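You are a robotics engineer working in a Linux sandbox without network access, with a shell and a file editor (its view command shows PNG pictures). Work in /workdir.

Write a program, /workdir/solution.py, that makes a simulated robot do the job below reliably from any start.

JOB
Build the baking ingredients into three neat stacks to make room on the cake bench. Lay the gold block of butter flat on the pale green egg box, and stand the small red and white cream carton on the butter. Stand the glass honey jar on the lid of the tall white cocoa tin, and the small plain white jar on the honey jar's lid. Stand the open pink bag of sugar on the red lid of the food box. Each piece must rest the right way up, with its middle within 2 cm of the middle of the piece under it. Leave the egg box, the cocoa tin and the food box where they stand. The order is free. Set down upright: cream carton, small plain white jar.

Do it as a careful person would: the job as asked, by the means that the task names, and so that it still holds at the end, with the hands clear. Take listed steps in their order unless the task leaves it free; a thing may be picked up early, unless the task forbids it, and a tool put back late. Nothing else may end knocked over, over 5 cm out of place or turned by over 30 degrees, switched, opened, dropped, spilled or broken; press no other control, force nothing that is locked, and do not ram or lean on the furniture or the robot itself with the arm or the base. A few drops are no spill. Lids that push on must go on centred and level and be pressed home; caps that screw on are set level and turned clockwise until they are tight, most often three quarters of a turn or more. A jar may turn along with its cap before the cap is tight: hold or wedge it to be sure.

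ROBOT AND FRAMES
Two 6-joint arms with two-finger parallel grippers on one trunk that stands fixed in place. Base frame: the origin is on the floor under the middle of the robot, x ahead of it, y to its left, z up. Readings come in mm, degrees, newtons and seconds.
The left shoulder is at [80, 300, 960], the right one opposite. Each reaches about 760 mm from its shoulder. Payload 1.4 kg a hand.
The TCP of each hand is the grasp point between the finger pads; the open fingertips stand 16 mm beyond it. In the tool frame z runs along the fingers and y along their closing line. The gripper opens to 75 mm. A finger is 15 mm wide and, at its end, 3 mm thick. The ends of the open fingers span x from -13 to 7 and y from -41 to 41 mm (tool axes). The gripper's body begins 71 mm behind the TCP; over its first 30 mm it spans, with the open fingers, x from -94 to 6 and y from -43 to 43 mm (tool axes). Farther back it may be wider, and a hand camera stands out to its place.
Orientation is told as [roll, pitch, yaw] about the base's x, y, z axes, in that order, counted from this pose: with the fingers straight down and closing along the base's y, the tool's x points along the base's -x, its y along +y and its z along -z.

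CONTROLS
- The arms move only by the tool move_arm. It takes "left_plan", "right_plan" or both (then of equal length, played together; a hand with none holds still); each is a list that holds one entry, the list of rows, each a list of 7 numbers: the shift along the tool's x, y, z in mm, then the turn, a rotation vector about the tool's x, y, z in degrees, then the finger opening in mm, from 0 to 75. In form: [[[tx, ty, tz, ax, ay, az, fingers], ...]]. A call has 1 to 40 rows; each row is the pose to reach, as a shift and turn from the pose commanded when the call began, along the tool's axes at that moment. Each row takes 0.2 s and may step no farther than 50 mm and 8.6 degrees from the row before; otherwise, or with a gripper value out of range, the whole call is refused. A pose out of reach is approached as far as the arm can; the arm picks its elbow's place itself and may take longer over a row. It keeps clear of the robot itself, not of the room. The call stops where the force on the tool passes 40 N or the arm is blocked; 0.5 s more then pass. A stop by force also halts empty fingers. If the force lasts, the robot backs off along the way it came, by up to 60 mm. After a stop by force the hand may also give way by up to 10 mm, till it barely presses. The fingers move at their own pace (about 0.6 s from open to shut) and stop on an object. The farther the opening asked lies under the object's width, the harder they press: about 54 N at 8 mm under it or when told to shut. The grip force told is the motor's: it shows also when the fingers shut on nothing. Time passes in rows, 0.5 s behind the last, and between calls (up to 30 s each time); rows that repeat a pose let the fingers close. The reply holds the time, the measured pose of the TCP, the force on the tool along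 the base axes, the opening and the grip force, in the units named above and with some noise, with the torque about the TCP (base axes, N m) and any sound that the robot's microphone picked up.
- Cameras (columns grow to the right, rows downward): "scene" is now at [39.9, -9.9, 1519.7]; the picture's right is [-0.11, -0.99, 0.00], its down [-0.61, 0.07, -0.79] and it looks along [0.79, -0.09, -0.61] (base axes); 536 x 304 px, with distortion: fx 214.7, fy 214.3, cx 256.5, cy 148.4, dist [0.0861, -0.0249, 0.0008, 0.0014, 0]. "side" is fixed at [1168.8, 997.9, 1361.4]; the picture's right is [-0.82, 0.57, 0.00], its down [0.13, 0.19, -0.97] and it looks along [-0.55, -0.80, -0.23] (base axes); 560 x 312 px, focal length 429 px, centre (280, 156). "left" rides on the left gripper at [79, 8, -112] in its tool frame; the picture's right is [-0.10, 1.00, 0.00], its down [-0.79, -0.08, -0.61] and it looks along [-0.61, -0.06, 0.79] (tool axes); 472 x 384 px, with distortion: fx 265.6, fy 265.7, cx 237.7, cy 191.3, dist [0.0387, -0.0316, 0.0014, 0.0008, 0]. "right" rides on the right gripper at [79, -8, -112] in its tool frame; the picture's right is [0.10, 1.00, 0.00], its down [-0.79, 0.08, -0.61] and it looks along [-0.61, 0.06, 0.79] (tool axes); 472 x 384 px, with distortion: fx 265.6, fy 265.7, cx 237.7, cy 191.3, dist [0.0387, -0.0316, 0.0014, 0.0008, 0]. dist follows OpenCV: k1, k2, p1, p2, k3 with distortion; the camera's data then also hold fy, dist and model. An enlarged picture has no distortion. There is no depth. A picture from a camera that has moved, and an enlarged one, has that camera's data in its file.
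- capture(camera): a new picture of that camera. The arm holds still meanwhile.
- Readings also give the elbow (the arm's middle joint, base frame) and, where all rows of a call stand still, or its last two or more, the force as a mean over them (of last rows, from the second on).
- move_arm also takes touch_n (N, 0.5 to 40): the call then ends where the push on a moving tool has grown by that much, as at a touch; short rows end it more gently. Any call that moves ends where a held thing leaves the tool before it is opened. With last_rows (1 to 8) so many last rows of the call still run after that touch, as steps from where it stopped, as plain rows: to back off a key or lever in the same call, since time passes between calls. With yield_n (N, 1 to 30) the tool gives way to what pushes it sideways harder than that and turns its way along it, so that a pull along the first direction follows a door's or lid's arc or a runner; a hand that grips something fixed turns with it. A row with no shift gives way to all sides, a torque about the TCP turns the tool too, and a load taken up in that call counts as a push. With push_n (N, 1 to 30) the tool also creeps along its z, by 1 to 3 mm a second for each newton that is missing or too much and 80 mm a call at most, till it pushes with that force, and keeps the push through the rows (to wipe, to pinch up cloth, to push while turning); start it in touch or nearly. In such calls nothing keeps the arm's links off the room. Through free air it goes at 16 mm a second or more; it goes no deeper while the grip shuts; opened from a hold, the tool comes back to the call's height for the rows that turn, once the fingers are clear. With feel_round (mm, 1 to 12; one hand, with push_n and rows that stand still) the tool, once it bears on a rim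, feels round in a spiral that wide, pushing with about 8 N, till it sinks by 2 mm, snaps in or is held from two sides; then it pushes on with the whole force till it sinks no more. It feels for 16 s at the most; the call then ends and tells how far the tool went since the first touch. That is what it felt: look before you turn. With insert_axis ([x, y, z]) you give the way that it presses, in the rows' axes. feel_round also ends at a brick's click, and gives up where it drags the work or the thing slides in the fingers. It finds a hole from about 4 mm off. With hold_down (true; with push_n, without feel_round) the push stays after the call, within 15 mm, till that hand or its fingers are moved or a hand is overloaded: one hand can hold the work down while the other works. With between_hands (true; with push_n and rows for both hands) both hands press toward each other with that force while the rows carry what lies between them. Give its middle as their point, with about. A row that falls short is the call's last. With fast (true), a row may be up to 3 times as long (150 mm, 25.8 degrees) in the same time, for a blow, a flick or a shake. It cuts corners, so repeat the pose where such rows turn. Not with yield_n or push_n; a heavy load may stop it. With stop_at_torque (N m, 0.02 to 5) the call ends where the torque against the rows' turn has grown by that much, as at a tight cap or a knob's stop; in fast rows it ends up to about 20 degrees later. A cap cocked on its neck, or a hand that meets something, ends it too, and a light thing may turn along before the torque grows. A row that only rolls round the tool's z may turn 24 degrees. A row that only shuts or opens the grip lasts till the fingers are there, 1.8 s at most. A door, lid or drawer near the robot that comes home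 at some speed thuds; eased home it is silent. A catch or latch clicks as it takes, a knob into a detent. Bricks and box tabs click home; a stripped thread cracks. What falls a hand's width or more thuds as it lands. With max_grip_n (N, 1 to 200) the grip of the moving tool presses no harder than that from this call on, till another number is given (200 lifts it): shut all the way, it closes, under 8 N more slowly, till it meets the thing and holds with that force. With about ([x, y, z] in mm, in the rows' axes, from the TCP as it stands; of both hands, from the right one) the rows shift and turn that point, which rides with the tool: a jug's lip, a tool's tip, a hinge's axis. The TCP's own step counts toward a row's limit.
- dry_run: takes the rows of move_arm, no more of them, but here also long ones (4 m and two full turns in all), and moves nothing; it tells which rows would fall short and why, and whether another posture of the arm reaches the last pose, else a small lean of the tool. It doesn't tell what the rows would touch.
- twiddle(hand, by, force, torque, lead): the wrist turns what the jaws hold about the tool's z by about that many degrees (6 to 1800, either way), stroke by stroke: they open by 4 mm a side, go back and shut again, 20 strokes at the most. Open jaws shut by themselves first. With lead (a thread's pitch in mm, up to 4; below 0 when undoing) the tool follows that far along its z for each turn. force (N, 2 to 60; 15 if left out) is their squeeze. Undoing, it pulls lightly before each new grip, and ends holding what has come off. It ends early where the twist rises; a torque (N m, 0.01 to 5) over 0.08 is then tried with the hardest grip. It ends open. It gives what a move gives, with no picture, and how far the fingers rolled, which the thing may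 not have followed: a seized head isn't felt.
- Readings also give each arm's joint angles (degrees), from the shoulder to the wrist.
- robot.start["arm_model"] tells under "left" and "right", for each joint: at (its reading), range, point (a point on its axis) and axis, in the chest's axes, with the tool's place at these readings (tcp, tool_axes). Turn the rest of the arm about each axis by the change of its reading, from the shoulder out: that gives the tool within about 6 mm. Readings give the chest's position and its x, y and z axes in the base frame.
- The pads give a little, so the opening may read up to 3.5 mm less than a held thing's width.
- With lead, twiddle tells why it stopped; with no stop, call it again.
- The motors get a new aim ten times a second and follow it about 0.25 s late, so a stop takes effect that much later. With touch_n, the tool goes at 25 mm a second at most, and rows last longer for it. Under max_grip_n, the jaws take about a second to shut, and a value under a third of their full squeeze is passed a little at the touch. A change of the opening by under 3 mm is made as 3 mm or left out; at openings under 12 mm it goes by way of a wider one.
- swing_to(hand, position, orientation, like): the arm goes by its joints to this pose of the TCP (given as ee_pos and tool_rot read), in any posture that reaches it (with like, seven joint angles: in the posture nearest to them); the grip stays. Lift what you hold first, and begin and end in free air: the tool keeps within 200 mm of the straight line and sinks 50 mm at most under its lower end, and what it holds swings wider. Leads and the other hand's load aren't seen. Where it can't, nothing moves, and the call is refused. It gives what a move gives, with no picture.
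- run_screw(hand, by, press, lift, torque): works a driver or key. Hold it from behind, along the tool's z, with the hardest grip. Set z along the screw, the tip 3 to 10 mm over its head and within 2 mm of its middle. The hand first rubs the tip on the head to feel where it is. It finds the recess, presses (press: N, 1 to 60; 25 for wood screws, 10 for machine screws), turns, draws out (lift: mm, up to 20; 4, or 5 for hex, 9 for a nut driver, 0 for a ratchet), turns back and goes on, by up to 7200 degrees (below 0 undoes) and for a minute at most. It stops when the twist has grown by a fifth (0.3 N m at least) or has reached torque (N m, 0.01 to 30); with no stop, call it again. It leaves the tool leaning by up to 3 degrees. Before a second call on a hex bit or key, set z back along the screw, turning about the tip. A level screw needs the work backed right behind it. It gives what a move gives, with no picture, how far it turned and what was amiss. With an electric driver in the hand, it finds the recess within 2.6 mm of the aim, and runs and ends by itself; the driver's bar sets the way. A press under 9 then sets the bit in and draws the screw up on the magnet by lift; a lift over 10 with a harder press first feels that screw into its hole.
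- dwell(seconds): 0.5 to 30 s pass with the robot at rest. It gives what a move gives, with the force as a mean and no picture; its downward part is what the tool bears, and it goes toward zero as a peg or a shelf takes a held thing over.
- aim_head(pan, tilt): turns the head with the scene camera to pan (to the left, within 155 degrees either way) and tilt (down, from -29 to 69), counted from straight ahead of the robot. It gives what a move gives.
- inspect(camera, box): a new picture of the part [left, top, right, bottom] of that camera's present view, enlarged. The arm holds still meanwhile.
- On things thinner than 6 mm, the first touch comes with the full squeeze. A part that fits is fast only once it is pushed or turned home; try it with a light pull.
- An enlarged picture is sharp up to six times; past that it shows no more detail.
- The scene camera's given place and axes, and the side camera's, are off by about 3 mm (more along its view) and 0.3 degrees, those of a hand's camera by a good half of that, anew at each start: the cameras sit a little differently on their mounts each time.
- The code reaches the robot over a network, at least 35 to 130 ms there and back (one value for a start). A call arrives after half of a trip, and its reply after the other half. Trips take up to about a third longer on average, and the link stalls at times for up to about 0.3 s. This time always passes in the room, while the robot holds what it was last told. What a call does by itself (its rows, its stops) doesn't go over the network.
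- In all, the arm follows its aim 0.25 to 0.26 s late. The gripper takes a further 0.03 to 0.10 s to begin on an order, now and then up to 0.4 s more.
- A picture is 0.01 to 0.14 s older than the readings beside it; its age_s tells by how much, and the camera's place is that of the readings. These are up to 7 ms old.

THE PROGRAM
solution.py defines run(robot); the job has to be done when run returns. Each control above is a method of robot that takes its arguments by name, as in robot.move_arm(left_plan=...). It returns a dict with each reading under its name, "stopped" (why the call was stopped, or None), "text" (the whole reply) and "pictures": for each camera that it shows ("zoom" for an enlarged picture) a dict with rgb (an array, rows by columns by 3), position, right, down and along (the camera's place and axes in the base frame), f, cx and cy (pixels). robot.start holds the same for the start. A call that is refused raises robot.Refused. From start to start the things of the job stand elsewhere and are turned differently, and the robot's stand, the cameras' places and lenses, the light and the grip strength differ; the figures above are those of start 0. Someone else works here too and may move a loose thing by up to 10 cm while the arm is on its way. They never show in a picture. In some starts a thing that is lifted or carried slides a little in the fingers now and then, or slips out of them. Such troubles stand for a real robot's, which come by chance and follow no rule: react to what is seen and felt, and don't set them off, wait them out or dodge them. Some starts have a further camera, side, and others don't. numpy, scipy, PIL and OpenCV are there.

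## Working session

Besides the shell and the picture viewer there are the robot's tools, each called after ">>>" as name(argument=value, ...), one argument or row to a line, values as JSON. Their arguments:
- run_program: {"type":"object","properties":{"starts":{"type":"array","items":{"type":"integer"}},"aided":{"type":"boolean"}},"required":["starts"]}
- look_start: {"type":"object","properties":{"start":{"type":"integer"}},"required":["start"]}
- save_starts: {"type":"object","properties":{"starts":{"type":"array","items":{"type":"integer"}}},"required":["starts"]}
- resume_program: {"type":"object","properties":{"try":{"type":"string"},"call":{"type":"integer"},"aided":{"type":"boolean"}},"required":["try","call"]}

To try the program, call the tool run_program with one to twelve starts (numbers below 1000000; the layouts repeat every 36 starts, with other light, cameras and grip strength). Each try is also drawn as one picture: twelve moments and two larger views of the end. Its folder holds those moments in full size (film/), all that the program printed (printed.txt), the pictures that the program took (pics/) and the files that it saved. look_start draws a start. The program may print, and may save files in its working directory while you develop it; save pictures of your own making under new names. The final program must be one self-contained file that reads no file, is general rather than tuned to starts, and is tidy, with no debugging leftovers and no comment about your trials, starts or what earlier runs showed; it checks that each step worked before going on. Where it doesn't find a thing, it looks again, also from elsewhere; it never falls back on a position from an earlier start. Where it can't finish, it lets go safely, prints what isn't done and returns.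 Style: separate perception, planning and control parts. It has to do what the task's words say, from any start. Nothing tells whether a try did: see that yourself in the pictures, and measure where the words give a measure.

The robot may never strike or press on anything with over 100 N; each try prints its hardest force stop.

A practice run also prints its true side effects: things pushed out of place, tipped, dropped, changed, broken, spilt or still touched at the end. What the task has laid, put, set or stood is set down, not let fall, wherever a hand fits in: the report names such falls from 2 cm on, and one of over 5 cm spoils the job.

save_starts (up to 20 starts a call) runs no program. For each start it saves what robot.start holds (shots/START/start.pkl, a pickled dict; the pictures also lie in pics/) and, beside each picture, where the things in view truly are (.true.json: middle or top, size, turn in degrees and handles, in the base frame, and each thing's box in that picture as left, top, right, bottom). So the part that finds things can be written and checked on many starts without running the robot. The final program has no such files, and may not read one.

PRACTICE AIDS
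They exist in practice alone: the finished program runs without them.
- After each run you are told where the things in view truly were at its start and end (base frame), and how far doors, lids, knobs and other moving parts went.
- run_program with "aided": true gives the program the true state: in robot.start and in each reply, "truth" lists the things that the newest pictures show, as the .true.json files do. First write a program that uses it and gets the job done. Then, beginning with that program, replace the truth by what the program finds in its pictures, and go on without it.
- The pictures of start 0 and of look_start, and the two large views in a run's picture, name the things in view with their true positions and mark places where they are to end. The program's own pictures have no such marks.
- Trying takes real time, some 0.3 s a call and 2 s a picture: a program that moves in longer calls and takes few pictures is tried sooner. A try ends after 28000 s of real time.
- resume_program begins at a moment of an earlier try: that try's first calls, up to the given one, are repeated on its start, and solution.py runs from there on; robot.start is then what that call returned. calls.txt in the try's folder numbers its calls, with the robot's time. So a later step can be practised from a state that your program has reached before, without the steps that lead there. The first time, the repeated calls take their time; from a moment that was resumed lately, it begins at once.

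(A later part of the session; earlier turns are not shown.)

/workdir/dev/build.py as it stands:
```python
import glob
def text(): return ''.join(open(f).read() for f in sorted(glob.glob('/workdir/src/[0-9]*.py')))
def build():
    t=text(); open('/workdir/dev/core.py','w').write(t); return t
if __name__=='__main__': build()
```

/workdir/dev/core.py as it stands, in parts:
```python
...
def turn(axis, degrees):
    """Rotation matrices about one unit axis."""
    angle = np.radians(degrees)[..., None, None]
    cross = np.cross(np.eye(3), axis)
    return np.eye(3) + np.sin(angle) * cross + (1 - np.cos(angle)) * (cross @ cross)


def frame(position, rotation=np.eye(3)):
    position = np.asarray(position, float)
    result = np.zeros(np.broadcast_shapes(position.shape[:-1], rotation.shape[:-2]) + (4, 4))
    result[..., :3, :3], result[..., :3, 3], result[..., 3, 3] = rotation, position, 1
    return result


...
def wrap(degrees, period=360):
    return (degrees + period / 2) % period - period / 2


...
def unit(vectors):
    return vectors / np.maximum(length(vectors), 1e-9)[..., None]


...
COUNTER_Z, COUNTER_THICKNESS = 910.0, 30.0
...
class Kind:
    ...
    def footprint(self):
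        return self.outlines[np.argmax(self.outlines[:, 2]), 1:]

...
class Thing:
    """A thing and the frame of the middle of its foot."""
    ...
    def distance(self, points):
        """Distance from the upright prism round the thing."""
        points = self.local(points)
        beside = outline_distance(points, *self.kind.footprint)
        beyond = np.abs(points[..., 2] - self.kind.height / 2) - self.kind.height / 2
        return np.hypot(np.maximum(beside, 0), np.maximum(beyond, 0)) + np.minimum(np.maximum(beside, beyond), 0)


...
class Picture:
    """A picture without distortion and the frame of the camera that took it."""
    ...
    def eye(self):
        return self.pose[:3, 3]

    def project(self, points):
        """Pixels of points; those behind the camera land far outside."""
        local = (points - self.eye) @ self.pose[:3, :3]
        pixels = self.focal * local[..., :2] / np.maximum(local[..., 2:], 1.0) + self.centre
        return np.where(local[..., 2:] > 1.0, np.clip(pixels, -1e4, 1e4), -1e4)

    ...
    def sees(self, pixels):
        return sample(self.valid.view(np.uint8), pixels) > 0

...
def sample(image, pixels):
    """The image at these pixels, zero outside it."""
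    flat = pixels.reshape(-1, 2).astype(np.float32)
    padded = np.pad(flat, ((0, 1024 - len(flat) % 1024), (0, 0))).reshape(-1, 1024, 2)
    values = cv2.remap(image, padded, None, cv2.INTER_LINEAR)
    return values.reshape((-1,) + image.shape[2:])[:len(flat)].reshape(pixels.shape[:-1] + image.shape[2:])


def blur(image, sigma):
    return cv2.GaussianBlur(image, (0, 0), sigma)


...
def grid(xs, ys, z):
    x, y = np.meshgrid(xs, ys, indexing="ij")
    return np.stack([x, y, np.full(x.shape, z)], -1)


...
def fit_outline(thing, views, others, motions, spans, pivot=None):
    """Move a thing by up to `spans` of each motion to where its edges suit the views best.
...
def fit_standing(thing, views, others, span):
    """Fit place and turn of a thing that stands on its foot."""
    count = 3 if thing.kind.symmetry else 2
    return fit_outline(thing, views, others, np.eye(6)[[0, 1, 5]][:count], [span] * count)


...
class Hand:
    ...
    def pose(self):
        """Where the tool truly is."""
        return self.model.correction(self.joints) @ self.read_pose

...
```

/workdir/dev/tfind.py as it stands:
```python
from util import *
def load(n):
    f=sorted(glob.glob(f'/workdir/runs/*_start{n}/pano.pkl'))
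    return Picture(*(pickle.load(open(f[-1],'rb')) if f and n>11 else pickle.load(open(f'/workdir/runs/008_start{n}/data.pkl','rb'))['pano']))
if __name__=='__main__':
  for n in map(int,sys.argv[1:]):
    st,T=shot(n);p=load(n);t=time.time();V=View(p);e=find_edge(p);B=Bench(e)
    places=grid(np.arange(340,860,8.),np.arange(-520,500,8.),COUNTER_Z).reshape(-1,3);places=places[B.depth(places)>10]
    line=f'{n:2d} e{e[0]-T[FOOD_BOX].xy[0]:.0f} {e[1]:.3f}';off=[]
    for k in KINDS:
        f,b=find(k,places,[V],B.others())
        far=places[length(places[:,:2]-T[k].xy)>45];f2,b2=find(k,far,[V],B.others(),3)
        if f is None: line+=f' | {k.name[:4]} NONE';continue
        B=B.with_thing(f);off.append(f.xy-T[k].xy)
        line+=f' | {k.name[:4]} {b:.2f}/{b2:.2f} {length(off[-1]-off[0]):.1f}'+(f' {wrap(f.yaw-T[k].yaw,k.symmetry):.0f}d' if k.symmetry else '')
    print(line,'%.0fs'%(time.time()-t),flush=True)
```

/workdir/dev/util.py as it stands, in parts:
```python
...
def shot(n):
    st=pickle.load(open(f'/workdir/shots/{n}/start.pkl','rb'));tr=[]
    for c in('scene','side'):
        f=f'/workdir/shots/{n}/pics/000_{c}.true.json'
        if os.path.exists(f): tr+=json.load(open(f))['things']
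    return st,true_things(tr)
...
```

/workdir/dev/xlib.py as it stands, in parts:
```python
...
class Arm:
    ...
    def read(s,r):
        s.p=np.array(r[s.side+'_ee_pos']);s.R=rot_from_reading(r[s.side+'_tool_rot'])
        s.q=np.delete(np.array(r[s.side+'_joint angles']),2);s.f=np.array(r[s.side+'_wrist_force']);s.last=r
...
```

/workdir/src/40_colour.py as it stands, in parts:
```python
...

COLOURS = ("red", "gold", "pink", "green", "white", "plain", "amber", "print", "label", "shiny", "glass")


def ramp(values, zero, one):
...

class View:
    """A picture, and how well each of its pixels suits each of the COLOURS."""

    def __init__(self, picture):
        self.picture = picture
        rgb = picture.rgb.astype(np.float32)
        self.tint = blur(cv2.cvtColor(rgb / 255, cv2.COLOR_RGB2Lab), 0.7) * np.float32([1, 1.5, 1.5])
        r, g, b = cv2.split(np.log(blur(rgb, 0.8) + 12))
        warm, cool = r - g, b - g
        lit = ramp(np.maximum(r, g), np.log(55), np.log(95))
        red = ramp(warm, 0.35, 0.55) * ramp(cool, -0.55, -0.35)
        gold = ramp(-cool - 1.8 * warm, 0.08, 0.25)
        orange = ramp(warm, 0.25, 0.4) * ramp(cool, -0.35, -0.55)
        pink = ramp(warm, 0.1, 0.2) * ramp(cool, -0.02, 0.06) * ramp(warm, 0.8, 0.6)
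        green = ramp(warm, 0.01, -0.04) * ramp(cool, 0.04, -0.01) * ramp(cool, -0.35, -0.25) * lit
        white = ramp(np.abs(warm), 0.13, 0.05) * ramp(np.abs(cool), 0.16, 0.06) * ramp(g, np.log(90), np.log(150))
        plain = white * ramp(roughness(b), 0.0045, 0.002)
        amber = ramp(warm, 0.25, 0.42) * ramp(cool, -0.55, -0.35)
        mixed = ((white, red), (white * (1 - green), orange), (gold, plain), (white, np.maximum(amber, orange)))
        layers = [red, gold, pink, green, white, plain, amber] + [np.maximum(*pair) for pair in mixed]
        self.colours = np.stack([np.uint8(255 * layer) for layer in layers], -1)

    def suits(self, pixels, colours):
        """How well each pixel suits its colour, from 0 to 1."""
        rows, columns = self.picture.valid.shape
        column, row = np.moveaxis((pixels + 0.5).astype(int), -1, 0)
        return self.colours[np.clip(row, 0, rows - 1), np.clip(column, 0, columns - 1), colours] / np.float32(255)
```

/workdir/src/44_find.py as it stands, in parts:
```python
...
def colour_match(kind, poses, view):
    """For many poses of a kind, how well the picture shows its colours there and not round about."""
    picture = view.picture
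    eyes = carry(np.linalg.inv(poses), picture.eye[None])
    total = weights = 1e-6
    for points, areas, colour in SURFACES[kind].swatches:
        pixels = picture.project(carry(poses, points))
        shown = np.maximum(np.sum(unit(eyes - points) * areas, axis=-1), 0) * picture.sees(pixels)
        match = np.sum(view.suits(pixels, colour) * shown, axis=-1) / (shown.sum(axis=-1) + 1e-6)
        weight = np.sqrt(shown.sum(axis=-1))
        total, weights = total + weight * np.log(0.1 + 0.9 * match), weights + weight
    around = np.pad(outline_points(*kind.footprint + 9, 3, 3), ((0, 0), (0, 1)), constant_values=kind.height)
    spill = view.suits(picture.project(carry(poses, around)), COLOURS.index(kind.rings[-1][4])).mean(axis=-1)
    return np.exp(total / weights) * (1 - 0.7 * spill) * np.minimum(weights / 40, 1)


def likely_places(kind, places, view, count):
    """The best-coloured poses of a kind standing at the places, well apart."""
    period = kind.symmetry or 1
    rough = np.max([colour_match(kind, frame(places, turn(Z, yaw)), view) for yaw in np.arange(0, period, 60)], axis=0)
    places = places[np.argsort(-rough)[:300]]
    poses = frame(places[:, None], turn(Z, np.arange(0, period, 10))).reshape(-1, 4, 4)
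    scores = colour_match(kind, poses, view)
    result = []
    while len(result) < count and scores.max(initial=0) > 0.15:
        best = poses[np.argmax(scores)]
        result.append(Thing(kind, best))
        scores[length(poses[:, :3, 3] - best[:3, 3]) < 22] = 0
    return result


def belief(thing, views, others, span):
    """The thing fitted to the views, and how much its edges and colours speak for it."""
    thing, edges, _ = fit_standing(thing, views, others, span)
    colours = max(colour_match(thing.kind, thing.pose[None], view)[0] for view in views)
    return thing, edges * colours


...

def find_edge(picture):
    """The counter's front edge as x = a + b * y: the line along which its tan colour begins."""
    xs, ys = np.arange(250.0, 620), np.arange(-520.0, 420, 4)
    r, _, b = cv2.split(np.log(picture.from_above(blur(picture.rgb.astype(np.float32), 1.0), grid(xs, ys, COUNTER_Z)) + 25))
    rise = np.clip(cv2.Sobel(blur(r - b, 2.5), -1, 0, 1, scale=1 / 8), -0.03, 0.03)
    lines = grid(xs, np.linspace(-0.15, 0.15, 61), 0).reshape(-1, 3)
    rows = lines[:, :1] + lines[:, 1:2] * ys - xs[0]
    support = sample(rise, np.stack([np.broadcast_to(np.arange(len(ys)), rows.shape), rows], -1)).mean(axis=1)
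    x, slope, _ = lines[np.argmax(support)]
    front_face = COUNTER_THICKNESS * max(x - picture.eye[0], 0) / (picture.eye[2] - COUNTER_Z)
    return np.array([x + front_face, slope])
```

View /workdir/tmp/m.png

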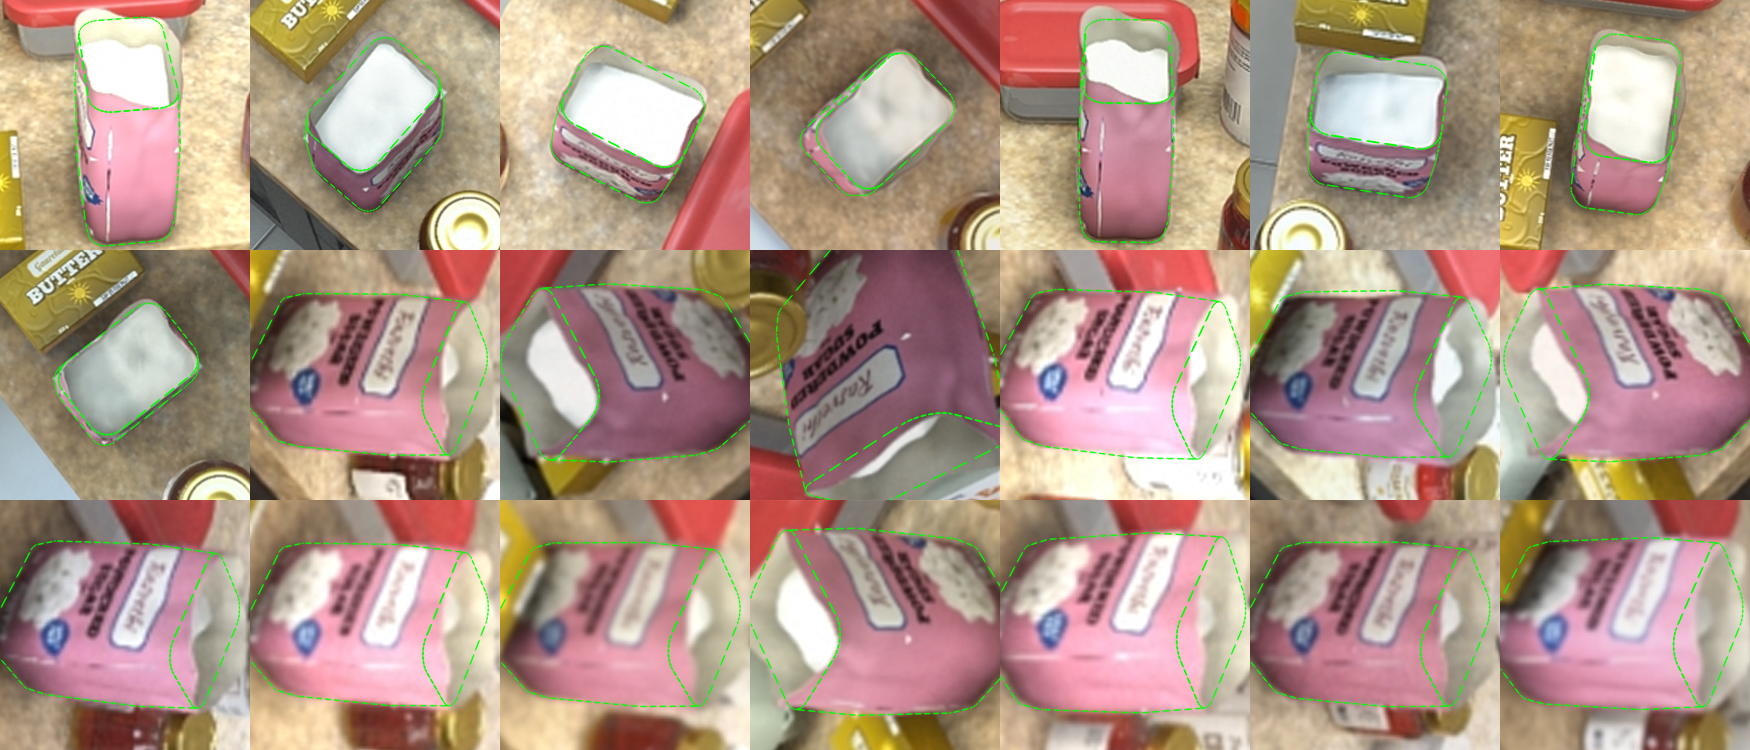

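```bash
cd /workdir; python3 - <<'E'
p='/workdir/src/44_find.py';s=open(p).read()
s=s.replace('''        shown = np.maximum(np.sum(unit(eyes - points) * areas, axis=-1), 0) * picture.sees(pixels)
        match = np.sum(view.suits(pixels, colour) * shown, axis=-1) / (shown.sum(axis=-1) + 1e-6)
''','''        shown = np.maximum(np.sum(unit(eyes - points) * areas, axis=-1), 0)
        suits = np.where(picture.sees(pixels), view.suits(pixels, colour), 0.15)
        match = np.sum(suits * shown, axis=-1) / (shown.sum(axis=-1) + 1e-6)
''').replace(" * np.minimum(weights / 40, 1)","")
s=s.replace('''    while len(result) < count and scores.max(initial=0) > 0.15:
''','''    least = max(0.15, 0.55 * scores.max(initial=0))
    while len(result) < count and scores.max(initial=0) > least:
''')
a=s.index('def belief');b=s.index('def find_edge')
s=s[:a]+'''def belief(thing, views, others, span=9):
    """The thing fitted to the views, and how much its edges and colours speak for it."""
    thing, edges, _ = fit_standing(thing, views, others, span)
    colours = max(colour_match(thing.kind, thing.pose[None], view)[0] for view in views)
    return thing, edges * colours


def find(kind, places, views, others, count=5):
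    """The likeliest pose of a kind at one of the places, and the belief in it."""
    for other in others:
        places = places[other.distance(places + Z * 15) > kind.footprint[1] - 12]
    found = [belief(guess, views, others) for view in views for guess in likely_places(kind, places, view, count)]
    found.sort(key=lambda pair: -pair[1])
    if kind.symmetry:
        found += [belief(Thing(kind, thing.pose @ frame(np.zeros(3), turn(Z, yaw))), views, others)
                  for thing, _ in found[:2] for yaw in (-30, -15, 15, 30, 45)]
    if not found:
        return None, 0.0
    return belief(max(found, key=lambda pair: pair[1])[0], views, others, 5)


'''+s[b:]
open(p,'w').write(s)
p='/workdir/src/40_colour.py';s=open(p).read()
s=s.replace('''class View:''','''def colour_cast(picture):
    """A camera's gains for red, green and blue, judged by the counter."""
    pixels = picture.project(grid(np.arange(480, 760, 8), np.arange(-480, 420, 8), COUNTER_Z))
    seen = sample(picture.rgb, pixels)[picture.sees(pixels)] + 12.0
    if len(seen) < 200:
        return np.ones(3)
    return np.exp(np.median(np.log(seen / seen[:, 1:2]), axis=0) - COUNTER_TINT)


class View:''').replace('''"shiny", "glass")
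''','''"shiny", "glass")
COUNTER_TINT = np.array([0.08, 0.0, -0.12])
''').replace("def __init__(self, picture):","def __init__(self, picture, cast=np.ones(3)):").replace("r, g, b = cv2.split(np.log(blur(rgb, 0.8) + 12))","r, g, b = cv2.split(np.log((blur(rgb, 0.8) + 12) / np.float32(cast)))")
open(p,'w').write(s)
E
sed -i 's/V=View(p);e=/V=View(p,colour_cast(p));e=/' dev/tfind.py
cd dev; python3 build.py; (timeout 550 python3 tfind.py 0 1 2 3 4 5 > ../tmp/a.txt 2>&1 &  sleep 2; timeout 550 python3 tfind.py 6 7 8 9 10 11 > ../tmp/b.txt 2>&1; wait); cat ../tmp/a.txt ../tmp/b.txt
cat > tbias.py <<'E'
from util import *
D=pickle.load(open('/workdir/tmp/views.pkl','rb'));R={}
for n,ps in D.items():
    st,T=shot(n);P=[Picture(*p) for p in ps];V=[View(p,colour_cast(P[0]) if p is P[0] else np.ones(3)) for p in P]
    for p in P[1:]: p.valid[135:]=False
    for k,t in T.items():
        oth=[o for o in T.values() if o is not t];vs=[v for v in V if v.picture.sees(v.picture.project(t.pose[:3,3]+Z*k.height/2))]
        f,q,_=fit_outline(t,vs,oth,np.eye(6)[:3],[5,5,5]);g,_,_=fit_standing(t,vs,oth,6);h,_,_=fit_standing(t,vs[:1],oth,6)
        R.setdefault(k.name,[]).append(np.r_[f.pose[:3,3]-t.pose[:3,3],g.xy-t.xy,g.yaw-t.yaw,h.xy-t.xy,h.yaw-t.yaw,len(vs)])
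for k,v in R.items(): v=np.array(v);v[:,[5,8]]=wrap(v[:,[5,8]]);print(k.ljust(13),v.mean(0).round(1),v.std(0).round(1)[:-1])
E
timeout 500 python3 tbias.py
```

```text
 0 e-237 0.000 | food 0.66/0.33 0.0 0d | egg  0.22/0.07 1.3 1d | crea 0.44/0.13 2.3 -2d | bag  0.29/0.21 5.4 -10d | butt 0.54/0.32 2.9 0d | coco 0.38/0.05 2.9 | hone 0.26/0.10 0.9 | smal 0.08/0.04 3.6 7s
 1 e-243 0.000 | food 0.85/0.24 0.0 0d | egg  0.38/0.12 1.0 -0d | crea 0.37/0.05 1.1 -1d | bag  0.30/0.13 1.2 -0d | butt 0.41/0.18 0.5 -0d | coco 0.31/0.04 3.3 | hone 0.13/0.03 0.6 | smal 0.37/0.05 1.4 8s
 2 e-236 0.005 | food 0.85/0.27 0.0 0d | egg  0.31/0.08 2.2 -1d | crea 0.39/0.06 2.0 -0d | bag  0.26/0.09 0.8 1d | butt 0.66/0.22 0.9 -0d | coco 0.30/0.07 0.9 | hone 0.09/0.02 1.2 | smal 0.52/0.08 1.6 7s
 3 e-236 -0.005 | food 0.51/0.46 0.0 0d | egg  0.24/0.05 3.1 1d | crea 0.39/0.10 6.1 -2d | bag  0.26/0.10 4.4 -3d | butt 0.58/0.25 5.1 0d | coco 0.32/0.05 2.7 | hone 0.35/0.05 3.0 | smal 0.15/0.15 264.5 7s
 4 e-229 0.000 | food 0.56/0.16 0.0 0d | egg  0.27/0.09 1.0 -0d | crea 0.32/0.09 0.5 -1d | bag  0.28/0.05 1.6 -0d | butt 0.44/0.19 1.4 -0d | coco 0.50/0.05 2.2 | hone 0.14/0.04 0.7 | smal 0.29/0.06 2.2 7s
 5 e-241 0.000 | food 0.77/0.20 0.0 0d | egg  0.45/0.04 1.4 -0d | crea 0.43/0.05 1.7 -0d | bag  0.21/0.11 2.5 -2d | butt 0.58/0.20 2.1 0d | coco 0.56/0.06 0.3 | hone 0.11/0.03 1.1 | smal 0.41/0.10 0.8 7s
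 6 e-236 0.000 | food 0.42/0.18 0.0 1d | egg  0.22/0.09 3.2 -2d | crea 0.45/0.13 4.3 2d | bag  0.34/0.26 3.6 -5d | butt 0.58/0.26 3.9 -0d | coco 0.39/0.09 1.7 | hone 0.28/0.15 2.0 | smal 0.25/0.09 4.3 7s
 7 e-233 0.000 | food 0.84/0.23 0.0 0d | egg  0.35/0.06 1.7 -0d | crea 0.39/0.05 2.7 3d | bag  0.28/0.12 2.4 1d | butt 0.67/0.22 1.2 1d | coco 0.50/0.06 1.7 | hone 0.10/0.02 1.5 | smal 0.46/0.09 2.2 7s
 8 e-243 0.000 | food 0.79/0.20 0.0 -0d | egg  0.41/0.04 1.2 0d | crea 0.47/0.07 1.6 -3d | bag  0.20/0.10 8.3 -14d | butt 0.55/0.19 0.9 0d | coco 0.37/0.06 1.4 | hone 0.19/0.02 1.5 | smal 0.24/0.07 1.4 8s
 9 e-235 0.000 | food 0.75/0.24 0.0 0d | egg  0.31/0.10 1.2 0d | crea 0.31/0.03 1.9 -2d | bag  0.14/0.05 4.4 1d | butt 0.57/0.13 0.3 0d | coco 0.45/0.06 0.5 | hone 0.04/0.04 102.8 | smal 0.05/0.05 572.5 7s
10 e-241 0.005 | food 0.73/0.17 0.0 0d | egg  0.30/0.08 0.7 0d | crea 0.41/0.08 1.1 -3d | bag  0.19/0.10 3.4 -5d | butt 0.47/0.20 1.4 -1d | coco 0.47/0.07 1.6 | hone 0.24/0.05 1.5 | smal 0.27/0.05 2.4 7s
11 e-236 0.000 | food 0.77/0.18 0.0 0d | egg  0.41/0.03 0.5 -0d | crea 0.45/0.06 0.6 0d | bag  0.25/0.06 1.5 -1d | butt 0.43/0.16 0.5 -0d | coco 0.42/0.02 1.2 | hone 0.13/0.03 1.1 | smal 0.43/0.07 1.0 7s
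butter        [-0.2  0.5  0.4  0.   0.5  0.1 -0.1  0.7 -0.2  4.8] [0.5 0.4 0.5 0.5 0.4 0.3 0.2 0.5 0.2]
egg box       [-0.7 -0.4  0.4 -0.4 -0.2 -0.1 -0.2 -0.4 -0.1  3.8] [1.2 0.8 1.3 0.4 0.4 0.4 0.5 0.4 0.5]
cream carton  [ 0.2 -0.2 -0.7 -0.1 -0.2  0.4 -0.1 -0.3 -0.7  2.8] [0.4 0.5 0.8 0.4 0.3 1.2 0.4 0.3 1.7]
honey jar     [ 0.7  0.2  0.8  1.3  0.5  0.   0.4 -0.2  0.   3.4] [0.8 0.6 2.7 0.9 1.  0.  0.8 0.5 0. ]
small jar     [-0.1  0.  -0.9 -0.6  0.2  0.  -0.5  0.3  0.   3.1] [0.3 0.2 0.5 0.7 0.3 0.  0.7 0.4 0. ]
bag of sugar  [ 0.1 -0.8  3.5  1.2 -0.8 -0.8  0.2 -1.1 -1.4  3.9] [0.7 0.8 1.5 0.9 1.  2.2 1.6 1.7 2. ]
food box      [-0.   0.1  1.   0.6  0.2  0.   0.6  0.2  0.   5.5] [0.3 0.3 0.3 0.4 0.3 0.1 0.5 0.4 0.2]
cocoa tin     [-0.2 -0.1 -0.7 -0.4 -0.1  0.  -0.5  0.   0.   3. ] [0.7 0.2 1.1 0.4 0.3 0.  0.4 0.2 0. ]
```

```bash
cd /workdir; ls; ls src dev; wc -l src/*.py; cat src/10_geometry.py
```

```text
dev
pics
runs
shots
solution.py
src
start0
tmp
dev:
__pycache__
build.py
calib1.py
calib2.py
calib3.py
core.py
design.py
kin.py
mkviews.py
mock.py
mont.py
tarm.py
tarm2.py
tarm3.py
tbag.py
tbias.py
tcal.py
tcol.py
tcol2.py
tcrop.py
tdbg.py
tedge.py
tfind.py
tplay.py
tplay2.py
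tplay3.py
tpnp.py
tscene.py
tshape.py
tshape2.py
tsm.py
util.py
xlib.py

src:
10_geometry.py
20_things.py
30_pictures.py
40_colour.py
42_outline.py
44_find.py
50_calib.py
55_eyes.py
60_planning.py
70_control.py
80_job.py
  173 src/10_geometry.py
  150 src/20_things.py
   96 src/30_pictures.py
   57 src/40_colour.py
  135 src/42_outline.py
   71 src/44_find.py
  108 src/50_calib.py
   46 src/55_eyes.py
   22 src/60_planning.py
  102 src/70_control.py
   34 src/80_job.py
  994 total
"""Build the baking ingredients into three stacks.

Parts: geometry, the things, perception, planning, control, the job.
Lengths are in mm and angles in degrees. A stance is the pose of a hand as
(x, y, z, heading, lean, roll): lean 0 points the fingers down, lean 90 points them level
along the heading.
"""
import itertools
from dataclasses import dataclass, field, replace

import cv2
import numpy as np
from scipy.optimize import least_squares
from scipy.spatial.transform import Rotation

SIDES = {"left": 1, "right": -1}


class Trouble(Exception):
    """A step did not work."""


# ======================================================================================
# Geometry
# ======================================================================================

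X, Y, Z = np.eye(3)
FINGERS_DOWN = np.diag([-1.0, 1.0, -1.0])


def turn(axis, degrees):
    """Rotation matrices about one unit axis."""
    angle = np.radians(degrees)[..., None, None]
    cross = np.cross(np.eye(3), axis)
    return np.eye(3) + np.sin(angle) * cross + (1 - np.cos(angle)) * (cross @ cross)


def frame(position, rotation=np.eye(3)):
    position = np.asarray(position, float)
    result = np.zeros(np.broadcast_shapes(position.shape[:-1], rotation.shape[:-2]) + (4, 4))
    result[..., :3, :3], result[..., :3, 3], result[..., 3, 3] = rotation, position, 1
    return result


def nudge(six):
    """The frame of a shift followed by a rotation vector."""
    return frame(six[:3], Rotation.from_rotvec(six[3:], degrees=True).as_matrix())


def six_of(frames):
    turns = Rotation.from_matrix(frames[..., :3, :3]).as_rotvec(degrees=True)
    return np.concatenate([frames[..., :3, 3], turns], axis=-1)


def carry(frames, points):
    """Points given in each of the frames, in the frames' parent."""
    return points @ np.swapaxes(frames[..., :3, :3], -1, -2) + frames[..., None, :3, 3]


def stance_frames(stances):
    stances = np.asarray(stances, float)
    heading, lean, roll = np.moveaxis(stances[..., 3:], -1, 0)
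    return frame(stances[..., :3], turn(Z, heading) @ turn(Y, -lean) @ FINGERS_DOWN @ turn(Z, roll))


def direction(degrees):
    return np.stack([np.cos(np.radians(degrees)), np.sin(np.radians(degrees))], axis=-1)


def bearing(vectors):
    return np.degrees(np.arctan2(vectors[..., 1], vectors[..., 0]))


def wrap(degrees, period=360):
    return (degrees + period / 2) % period - period / 2


def length(vectors):
    return np.linalg.norm(vectors, axis=-1)


def unit(vectors):
    return vectors / np.maximum(length(vectors), 1e-9)[..., None]


class Kinematics:
    """One arm as its motors see it: a turning pillar, three hinges in a plane, and a wrist."""

    def __init__(self, model, chest):
        used = [i for i, (low, high) in enumerate(model["range"]) if high > low]
        self.used = used
        self.at = np.array(model["at"])[used]
        self.limits = np.array(model["range"])[used]
        self.points = carry(chest, np.array(model["point"])[used])
        self.axes = unit(np.array(model["axis"])[used] @ chest[:3, :3].T)
        tool_axes = Rotation.from_matrix(np.array(model["tool_axes"]).T).as_matrix()
        self.tool = chest @ frame(model["tcp"], tool_axes)

        pillar, shoulder, elbow, wrist, swing, roll = self.points
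        crossing = swing + self.axes[4] * ((roll - swing) @ self.axes[4])
        self.pillar = pillar[:2]
        self.shoulder = np.array([shoulder[2], length(shoulder[:2] - self.pillar)])
        self.crossing = carry(np.linalg.inv(self.tool), crossing[None])
        self.links = length(np.diff([shoulder, elbow, wrist, crossing], axis=0))
        self.signs = np.sign([self.axes[0, 2], 1, 1, 1, -self.axes[4] @ self.tool[:3, 0],
                              -self.axes[5] @ self.tool[:3, 2]])
        self.zero = self.at - self.signs * self._angles(self.tool)[0]

    def forward(self, joints):
        result = np.eye(4)
        for i, (point, axis) in enumerate(zip(self.points, self.axes)):
            rotation = turn(axis, joints[..., i] - self.at[i])
            result = result @ frame(point - rotation @ point, rotation)
        return result @ self.tool

    def inverse(self, frames):
        """Joint angles, and by how many mm the arm could stretch further."""
        angles, slack = self._angles(frames)
        return self.zero + self.signs * angles, slack

    def _angles(self, frames):
        upper, fore, link = self.links
        crossing = carry(frames, self.crossing)[..., 0, :]
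        out = crossing[..., :2] - self.pillar
        yaw = bearing(out)
        hand = turn(Z, -yaw) @ frames[..., :3, :3] @ FINGERS_DOWN
        pitch = bearing(hand[..., [2, 0], 2])
        swing = -np.degrees(np.arcsin(np.clip(hand[..., 1, 2], -1, 1)))
        roll = bearing(hand[..., 1, [1, 0]])
        span = np.stack([crossing[..., 2], length(out)], -1) + link * direction(pitch) - self.shoulder
        reach = length(span)

        def corner(a, b, opposite):
            return np.degrees(np.arccos(np.clip((a * a + b * b - opposite ** 2) / (2 * a * b), -1, 1)))

        lift = bearing(span) - corner(upper, reach, fore)
        bend = 180 - corner(upper, fore, reach)
        return np.stack([yaw, lift, bend, pitch - lift - bend, swing, roll], -1), upper + fore - reach


class ArmModel:
    """The kinematics with what the motors miss: joint errors, a shift, droop, the camera's seat."""

    SPREAD = np.array([0.6, 0.5, 0.6, 2.8, 1.5, 2.0,  # joint offsets
                       0.5, 0.5, 0.5, 0.5, 0.5, 0.5,  # their growth over 100 degrees
                       12.0, 6.0, 4.0,                # shift of the whole arm
                       1.2, 1.2, 2.2, 0.17, 0.17, 0.17,  # seat of the hand camera
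                       0.12])                         # droop of the wrist
    DROOP = 0.5
    PLAY = np.array([0.17, 0.03, 0.02, 0.03, 0.08, 0.06])

    def __init__(self, kinematics, errors=np.zeros(22)):
        self.kinematics = kinematics
        self.offsets, self.growth, self.shift = errors[:6], errors[6:12] / 100, errors[12:15]
        self.camera_seat, self.droop = nudge(errors[15:21]), self.DROOP + errors[21]

    def _offsets(self, joints, frames):
        lever = np.sum(frames[..., :2, 2] * unit(frames[..., :2, 3] - self.kinematics.pillar), axis=-1)
        return self.offsets + self.growth * (joints - self.kinematics.at) + self.droop * lever[..., None] * np.eye(6)[3]

    def correction(self, joints, play):
        """The frame that takes read poses to true ones in this posture."""
        read = self.kinematics.forward(joints)
        true = frame(self.shift) @ self.kinematics.forward(joints + play + self._offsets(joints, read))
        return true @ np.linalg.inv(read)

    def solve(self, frames):
        """The readings of the joints that truly put the tool there, and the room that is left."""
        joints, slack = self.kinematics.inverse(frame(-self.shift) @ frames)
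        joints = joints - self._offsets(joints, frames)
        low, high = self.kinematics.limits.T
        to_limit = np.minimum(joints - low, high - joints).min(axis=-1)
        return joints, np.minimum(slack, 3 * to_limit)
```

```bash
cd /workdir; cat src/20_things.py src/30_pictures.py
```

```text
# ======================================================================================
# The things
# ======================================================================================

COUNTER_Z, COUNTER_THICKNESS = 910.0, 30.0


@dataclass(frozen=True, eq=False)
class Kind:
    """A thing as level outlines from foot to top, and the ways in which it may be held."""

    name: str
    rings: tuple          # (height, half length, half width, corner radius, colour up to the next ring)
    symmetry: float       # the turn after which it looks the same; 0 if round
    label: tuple = ()     # half length and half width of a label on top
    squeeze: float = 0.0  # newtons
    grip_heights: tuple = ()
    grip_backs: tuple = (0,)

    @property
    def outlines(self):
        return np.array([ring[:4] for ring in self.rings], float)

    @property
    def height(self):
        return self.rings[-1][0]

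    @property
    def footprint(self):
        return self.outlines[np.argmax(self.outlines[:, 2]), 1:]

    def width_at(self, height):
        return 2 * np.interp(height, self.outlines[:, 0], self.outlines[:, 2])


def round_rings(*rings):
    return tuple((height, radius, radius, radius, colour) for height, radius, colour in rings)


BUTTER = Kind("butter", ((0, 49.5, 30, 2, "gold"), (39.5, 49.5, 30, 2, "gold")), 180,
              squeeze=30, grip_heights=(22, 26), grip_backs=(0, 10, 20))
EGG_BOX = Kind("egg box", ((0, 62, 38, 18, None), (34, 72, 47, 10, None), (34.1, 78, 53, 1, "green"),
                           (36, 78, 53, 1, "green"), (36.1, 76, 52, 12, "green"), (64, 71.5, 47.5, 14, "green"),
                           (70, 64.5, 40.5, 10, "green")), 180, label=(58, 35))
CARTON = Kind("cream carton", ((0, 27.5, 27.5, 2, "print"), (123.5, 27.5, 27.5, 2, "red"),
                               (123.6, 12.5, 12.5, 12.5, "gold"), (136, 12.5, 12.5, 12.5, "gold")), 90,
              squeeze=35, grip_heights=(70, 85, 100))
COCOA_TIN = Kind("cocoa tin", round_rings((0, 38.5, "white"), (111.5, 38.5, "gold"), (111.6, 41.5, "gold"),
                                          (128.5, 41.5, "gold")), 0)
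HONEY_JAR = Kind("honey jar", round_rings((0, 32, "amber"), (5, 34, "glass"), (53, 34, "amber"), (67, 34, "amber"),
                                          (84, 27, "gold"), (84.1, 29.5, "gold"), (98, 29.5, "gold")), 0,
                 squeeze=50, grip_heights=(91,))
SMALL_JAR = Kind("small jar", round_rings((0, 25.5, "white"), (57, 25.5, "white"), (57.1, 29, "white"),
                                          (70, 29, "plain")), 0,
                 squeeze=35, grip_heights=(35, 61))
FOOD_BOX = Kind("food box", ((0, 74, 38, 15, None), (50, 78, 42, 18, "red"), (50.1, 84, 48.5, 28, "red"),
                             (64, 84, 48.5, 28, "red"), (68, 80, 44.5, 24, "red")), 180)
SUGAR = Kind("bag of sugar", ((0, 43.5, 30, 12, "pink"), (15, 45, 32, 12, "pink"), (90, 45, 32, 12, "pink"),
                              (136, 43.5, 29, 14, "white")), 180,
             squeeze=50, grip_heights=(70, 80, 90), grip_backs=(0, 10, 18))

KINDS = (FOOD_BOX, EGG_BOX, CARTON, SUGAR, BUTTER, COCOA_TIN, HONEY_JAR, SMALL_JAR)
RESTS_ON = {SUGAR: FOOD_BOX, BUTTER: EGG_BOX, CARTON: BUTTER, HONEY_JAR: COCOA_TIN, SMALL_JAR: HONEY_JAR}


def outline_distance(points, half_length, half_width, corner):
    """Signed distance from a rectangle with rounded corners."""
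    u = np.abs(points[..., 0]) - half_length + corner
    v = np.abs(points[..., 1]) - half_width + corner
    return np.hypot(np.maximum(u, 0), np.maximum(v, 0)) + np.minimum(np.maximum(u, v), 0) - corner


def outline_points(half_length, half_width, corner, per_side=5, per_corner=9):
    """Points round a rectangle with rounded corners, anticlockwise."""
    signs = np.array([[1, 1], [-1, 1], [-1, -1], [1, -1]])
    centres = signs * [half_length - corner + 0.01, half_width - corner + 0.01]
    arcs = [centre + corner * direction(90 * i + np.linspace(0, 90, per_corner)) for i, centre in enumerate(centres)]
    sides = [np.linspace(arcs[i][-1], arcs[(i + 1) % 4][0], per_side + 1)[1:-1] for i in range(4)]
    return np.concatenate([part for pair in zip(arcs, sides) for part in pair])


@dataclass(frozen=True, eq=False)
class Thing:
    """A thing and the frame of the middle of its foot."""

    kind: Kind
    pose: np.ndarray

    @staticmethod
    def standing(kind, xy, yaw, foot=COUNTER_Z):
        return Thing(kind, frame([xy[0], xy[1], foot], turn(Z, yaw)))

    @property
    def xy(self):
        return self.pose[:2, 3]

    @property
    def yaw(self):
        return float(bearing(self.pose[:2, 0]))

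    @property
    def foot(self):
        return self.pose[2, 3]

    @property
    def top(self):
        return self.foot + self.kind.height

    def local(self, points):
        return (points - self.pose[:3, 3]) @ self.pose[:3, :3]

    def contains(self, points, depth):
        points = self.local(points)
        height, outlines = points[..., 2], self.kind.outlines
        sizes = (np.interp(height, outlines[:, 0], outlines[:, i]) for i in (1, 2, 3))
        return (outline_distance(points, *sizes) < -depth) & (height > depth) & (height < self.kind.height - depth)

    def distance(self, points):
        """Distance from the upright prism round the thing."""
        points = self.local(points)
        beside = outline_distance(points, *self.kind.footprint)
        beyond = np.abs(points[..., 2] - self.kind.height / 2) - self.kind.height / 2
        return np.hypot(np.maximum(beside, 0), np.maximum(beyond, 0)) + np.minimum(np.maximum(beside, beyond), 0)


@dataclass
class Bench:
    """What is known of the counter: its front edge as x = edge[0] + edge[1] * y, and the things on it."""

    edge: np.ndarray
    things: dict = field(default_factory=dict)

    def depth(self, points):
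        """How far behind the front edge."""
        return points[..., 0] - self.edge[0] - self.edge[1] * points[..., 1]

    def others(self, *kinds):
        return [thing for kind, thing in self.things.items() if kind not in kinds]

    def with_thing(self, thing):
        return Bench(self.edge, {**self.things, thing.kind: thing})

    def off_centre(self, kind):
        """How far a piece is from the middle of what it belongs on; infinite if it is not on it."""
        piece, support = self.things.get(kind), self.things.get(RESTS_ON[kind])
        if piece is None or support is None or abs(piece.foot - support.top) > 8:
            return np.inf
        return length(piece.xy - support.xy)


# ======================================================================================
# Perception: pictures
# ======================================================================================

@dataclass
class Picture:
    """A picture without distortion and the frame of the camera that took it."""

    rgb: np.ndarray
    pose: np.ndarray
    focal: float
    centre: np.ndarray
    valid: np.ndarray

    @staticmethod
    def of(data):
        rgb = np.ascontiguousarray(data["rgb"])
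        valid = np.full(rgb.shape[:2], 255, np.uint8)
        focal, centre = data["f"], np.array([data["cx"], data["cy"]]) - 0.5
        if "dist" in data:
            lens = np.array([[focal, 0, centre[0]], [0, data["fy"], centre[1]], [0, 0, 1]])
            ideal = np.array([[focal, 0, centre[0]], [0, focal, centre[1]], [0, 0, 1]])
            rgb, valid = (cv2.undistort(image, lens, np.array(data["dist"]), None, ideal) for image in (rgb, valid))
        axes = Rotation.from_matrix(np.array([data["right"], data["down"], data["along"]]).T).as_matrix()
        return Picture(rgb, frame(data["position"], axes), focal, centre, valid == 255)

    @property
    def eye(self):
        return self.pose[:3, 3]

    def project(self, points):
        """Pixels of points; those behind the camera land far outside."""
        local = (points - self.eye) @ self.pose[:3, :3]
        pixels = self.focal * local[..., :2] / np.maximum(local[..., 2:], 1.0) + self.centre
        return np.where(local[..., 2:] > 1.0, np.clip(pixels, -1e4, 1e4), -1e4)

    def rays(self, pixels):
        """Lines of sight in the camera's own axes."""
        return np.concatenate([(pixels - self.centre) / self.focal, np.ones(pixels.shape[:-1] + (1,))], -1)

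    def sees(self, pixels):
        return sample(self.valid.view(np.uint8), pixels) > 0

    def from_above(self, image, points):
        """An image of this picture's size, spread over a level grid of points."""
        origin = points[0, 0]
        local = self.pose[:3, :3].T @ np.array([points[0, 1] - origin, points[1, 0] - origin, origin - self.eye]).T
        to_pixels = np.vstack([self.focal * local[:2] + np.outer(self.centre, local[2]), local[2]])
        rows, columns = points.shape[:2]
        ahead = np.arange(columns) * local[2, 0] + np.arange(rows)[:, None] * local[2, 1] + local[2, 2] > 1
        spread = cv2.warpPerspective(image, to_pixels, (columns, rows), flags=cv2.INTER_LINEAR | cv2.WARP_INVERSE_MAP)
        spread[~ahead] = 0
        return spread


def sample(image, pixels):
    """The image at these pixels, zero outside it."""
    flat = pixels.reshape(-1, 2).astype(np.float32)
    padded = np.pad(flat, ((0, 1024 - len(flat) % 1024), (0, 0))).reshape(-1, 1024, 2)
    values = cv2.remap(image, padded, None, cv2.INTER_LINEAR)
    return values.reshape((-1,) + image.shape[2:])[:len(flat)].reshape(pixels.shape[:-1] + image.shape[2:])


def blur(image, sigma):
    return cv2.GaussianBlur(image, (0, 0), sigma)


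def on_plane(pose, rays, height=COUNTER_Z):
    """Where a camera's lines of sight meet a level plane."""
    rays = rays @ pose[:3, :3].T
    return pose[:3, 3] + rays * (height - pose[2, 3]) / np.minimum(rays[..., 2:], -1e-3)


def grid(xs, ys, z):
    x, y = np.meshgrid(xs, ys, indexing="ij")
    return np.stack([x, y, np.full(x.shape, z)], -1)


def stitch(tiles):
    """Join enlarged parts of one camera's view into one picture."""
    focal = np.median([tile.focal for tile in tiles])
    corners = np.array([tile.rays(np.array([[0, 0], tile.valid.shape[::-1]]))[:, :2] for tile in tiles]) * focal
    low, high = corners[:, 0].min(0), corners[:, 1].max(0)
    size = tuple(int(n) for n in np.ceil(high - low))
    total = np.zeros(size[::-1] + (4,), np.float32)
    for tile in tiles:
        scale = focal / tile.focal
        shift = -low - scale * tile.centre
        rows, columns = (np.minimum(np.arange(n), np.arange(n)[::-1]) for n in tile.valid.shape)
        weight = np.outer(rows, columns).astype(np.float32)[..., None]
        layer = np.concatenate([tile.rgb * weight, weight], -1)
        total += cv2.warpAffine(layer, np.array([[scale, 0, shift[0]], [0, scale, shift[1]]]), size)
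    rgb = np.clip(total[..., :3] / np.maximum(total[..., 3:], 1e-3) + 0.5, 0, 255).astype(np.uint8)
    return Picture(rgb, tiles[0].pose, focal, -low, total[..., 3] > 50)
```

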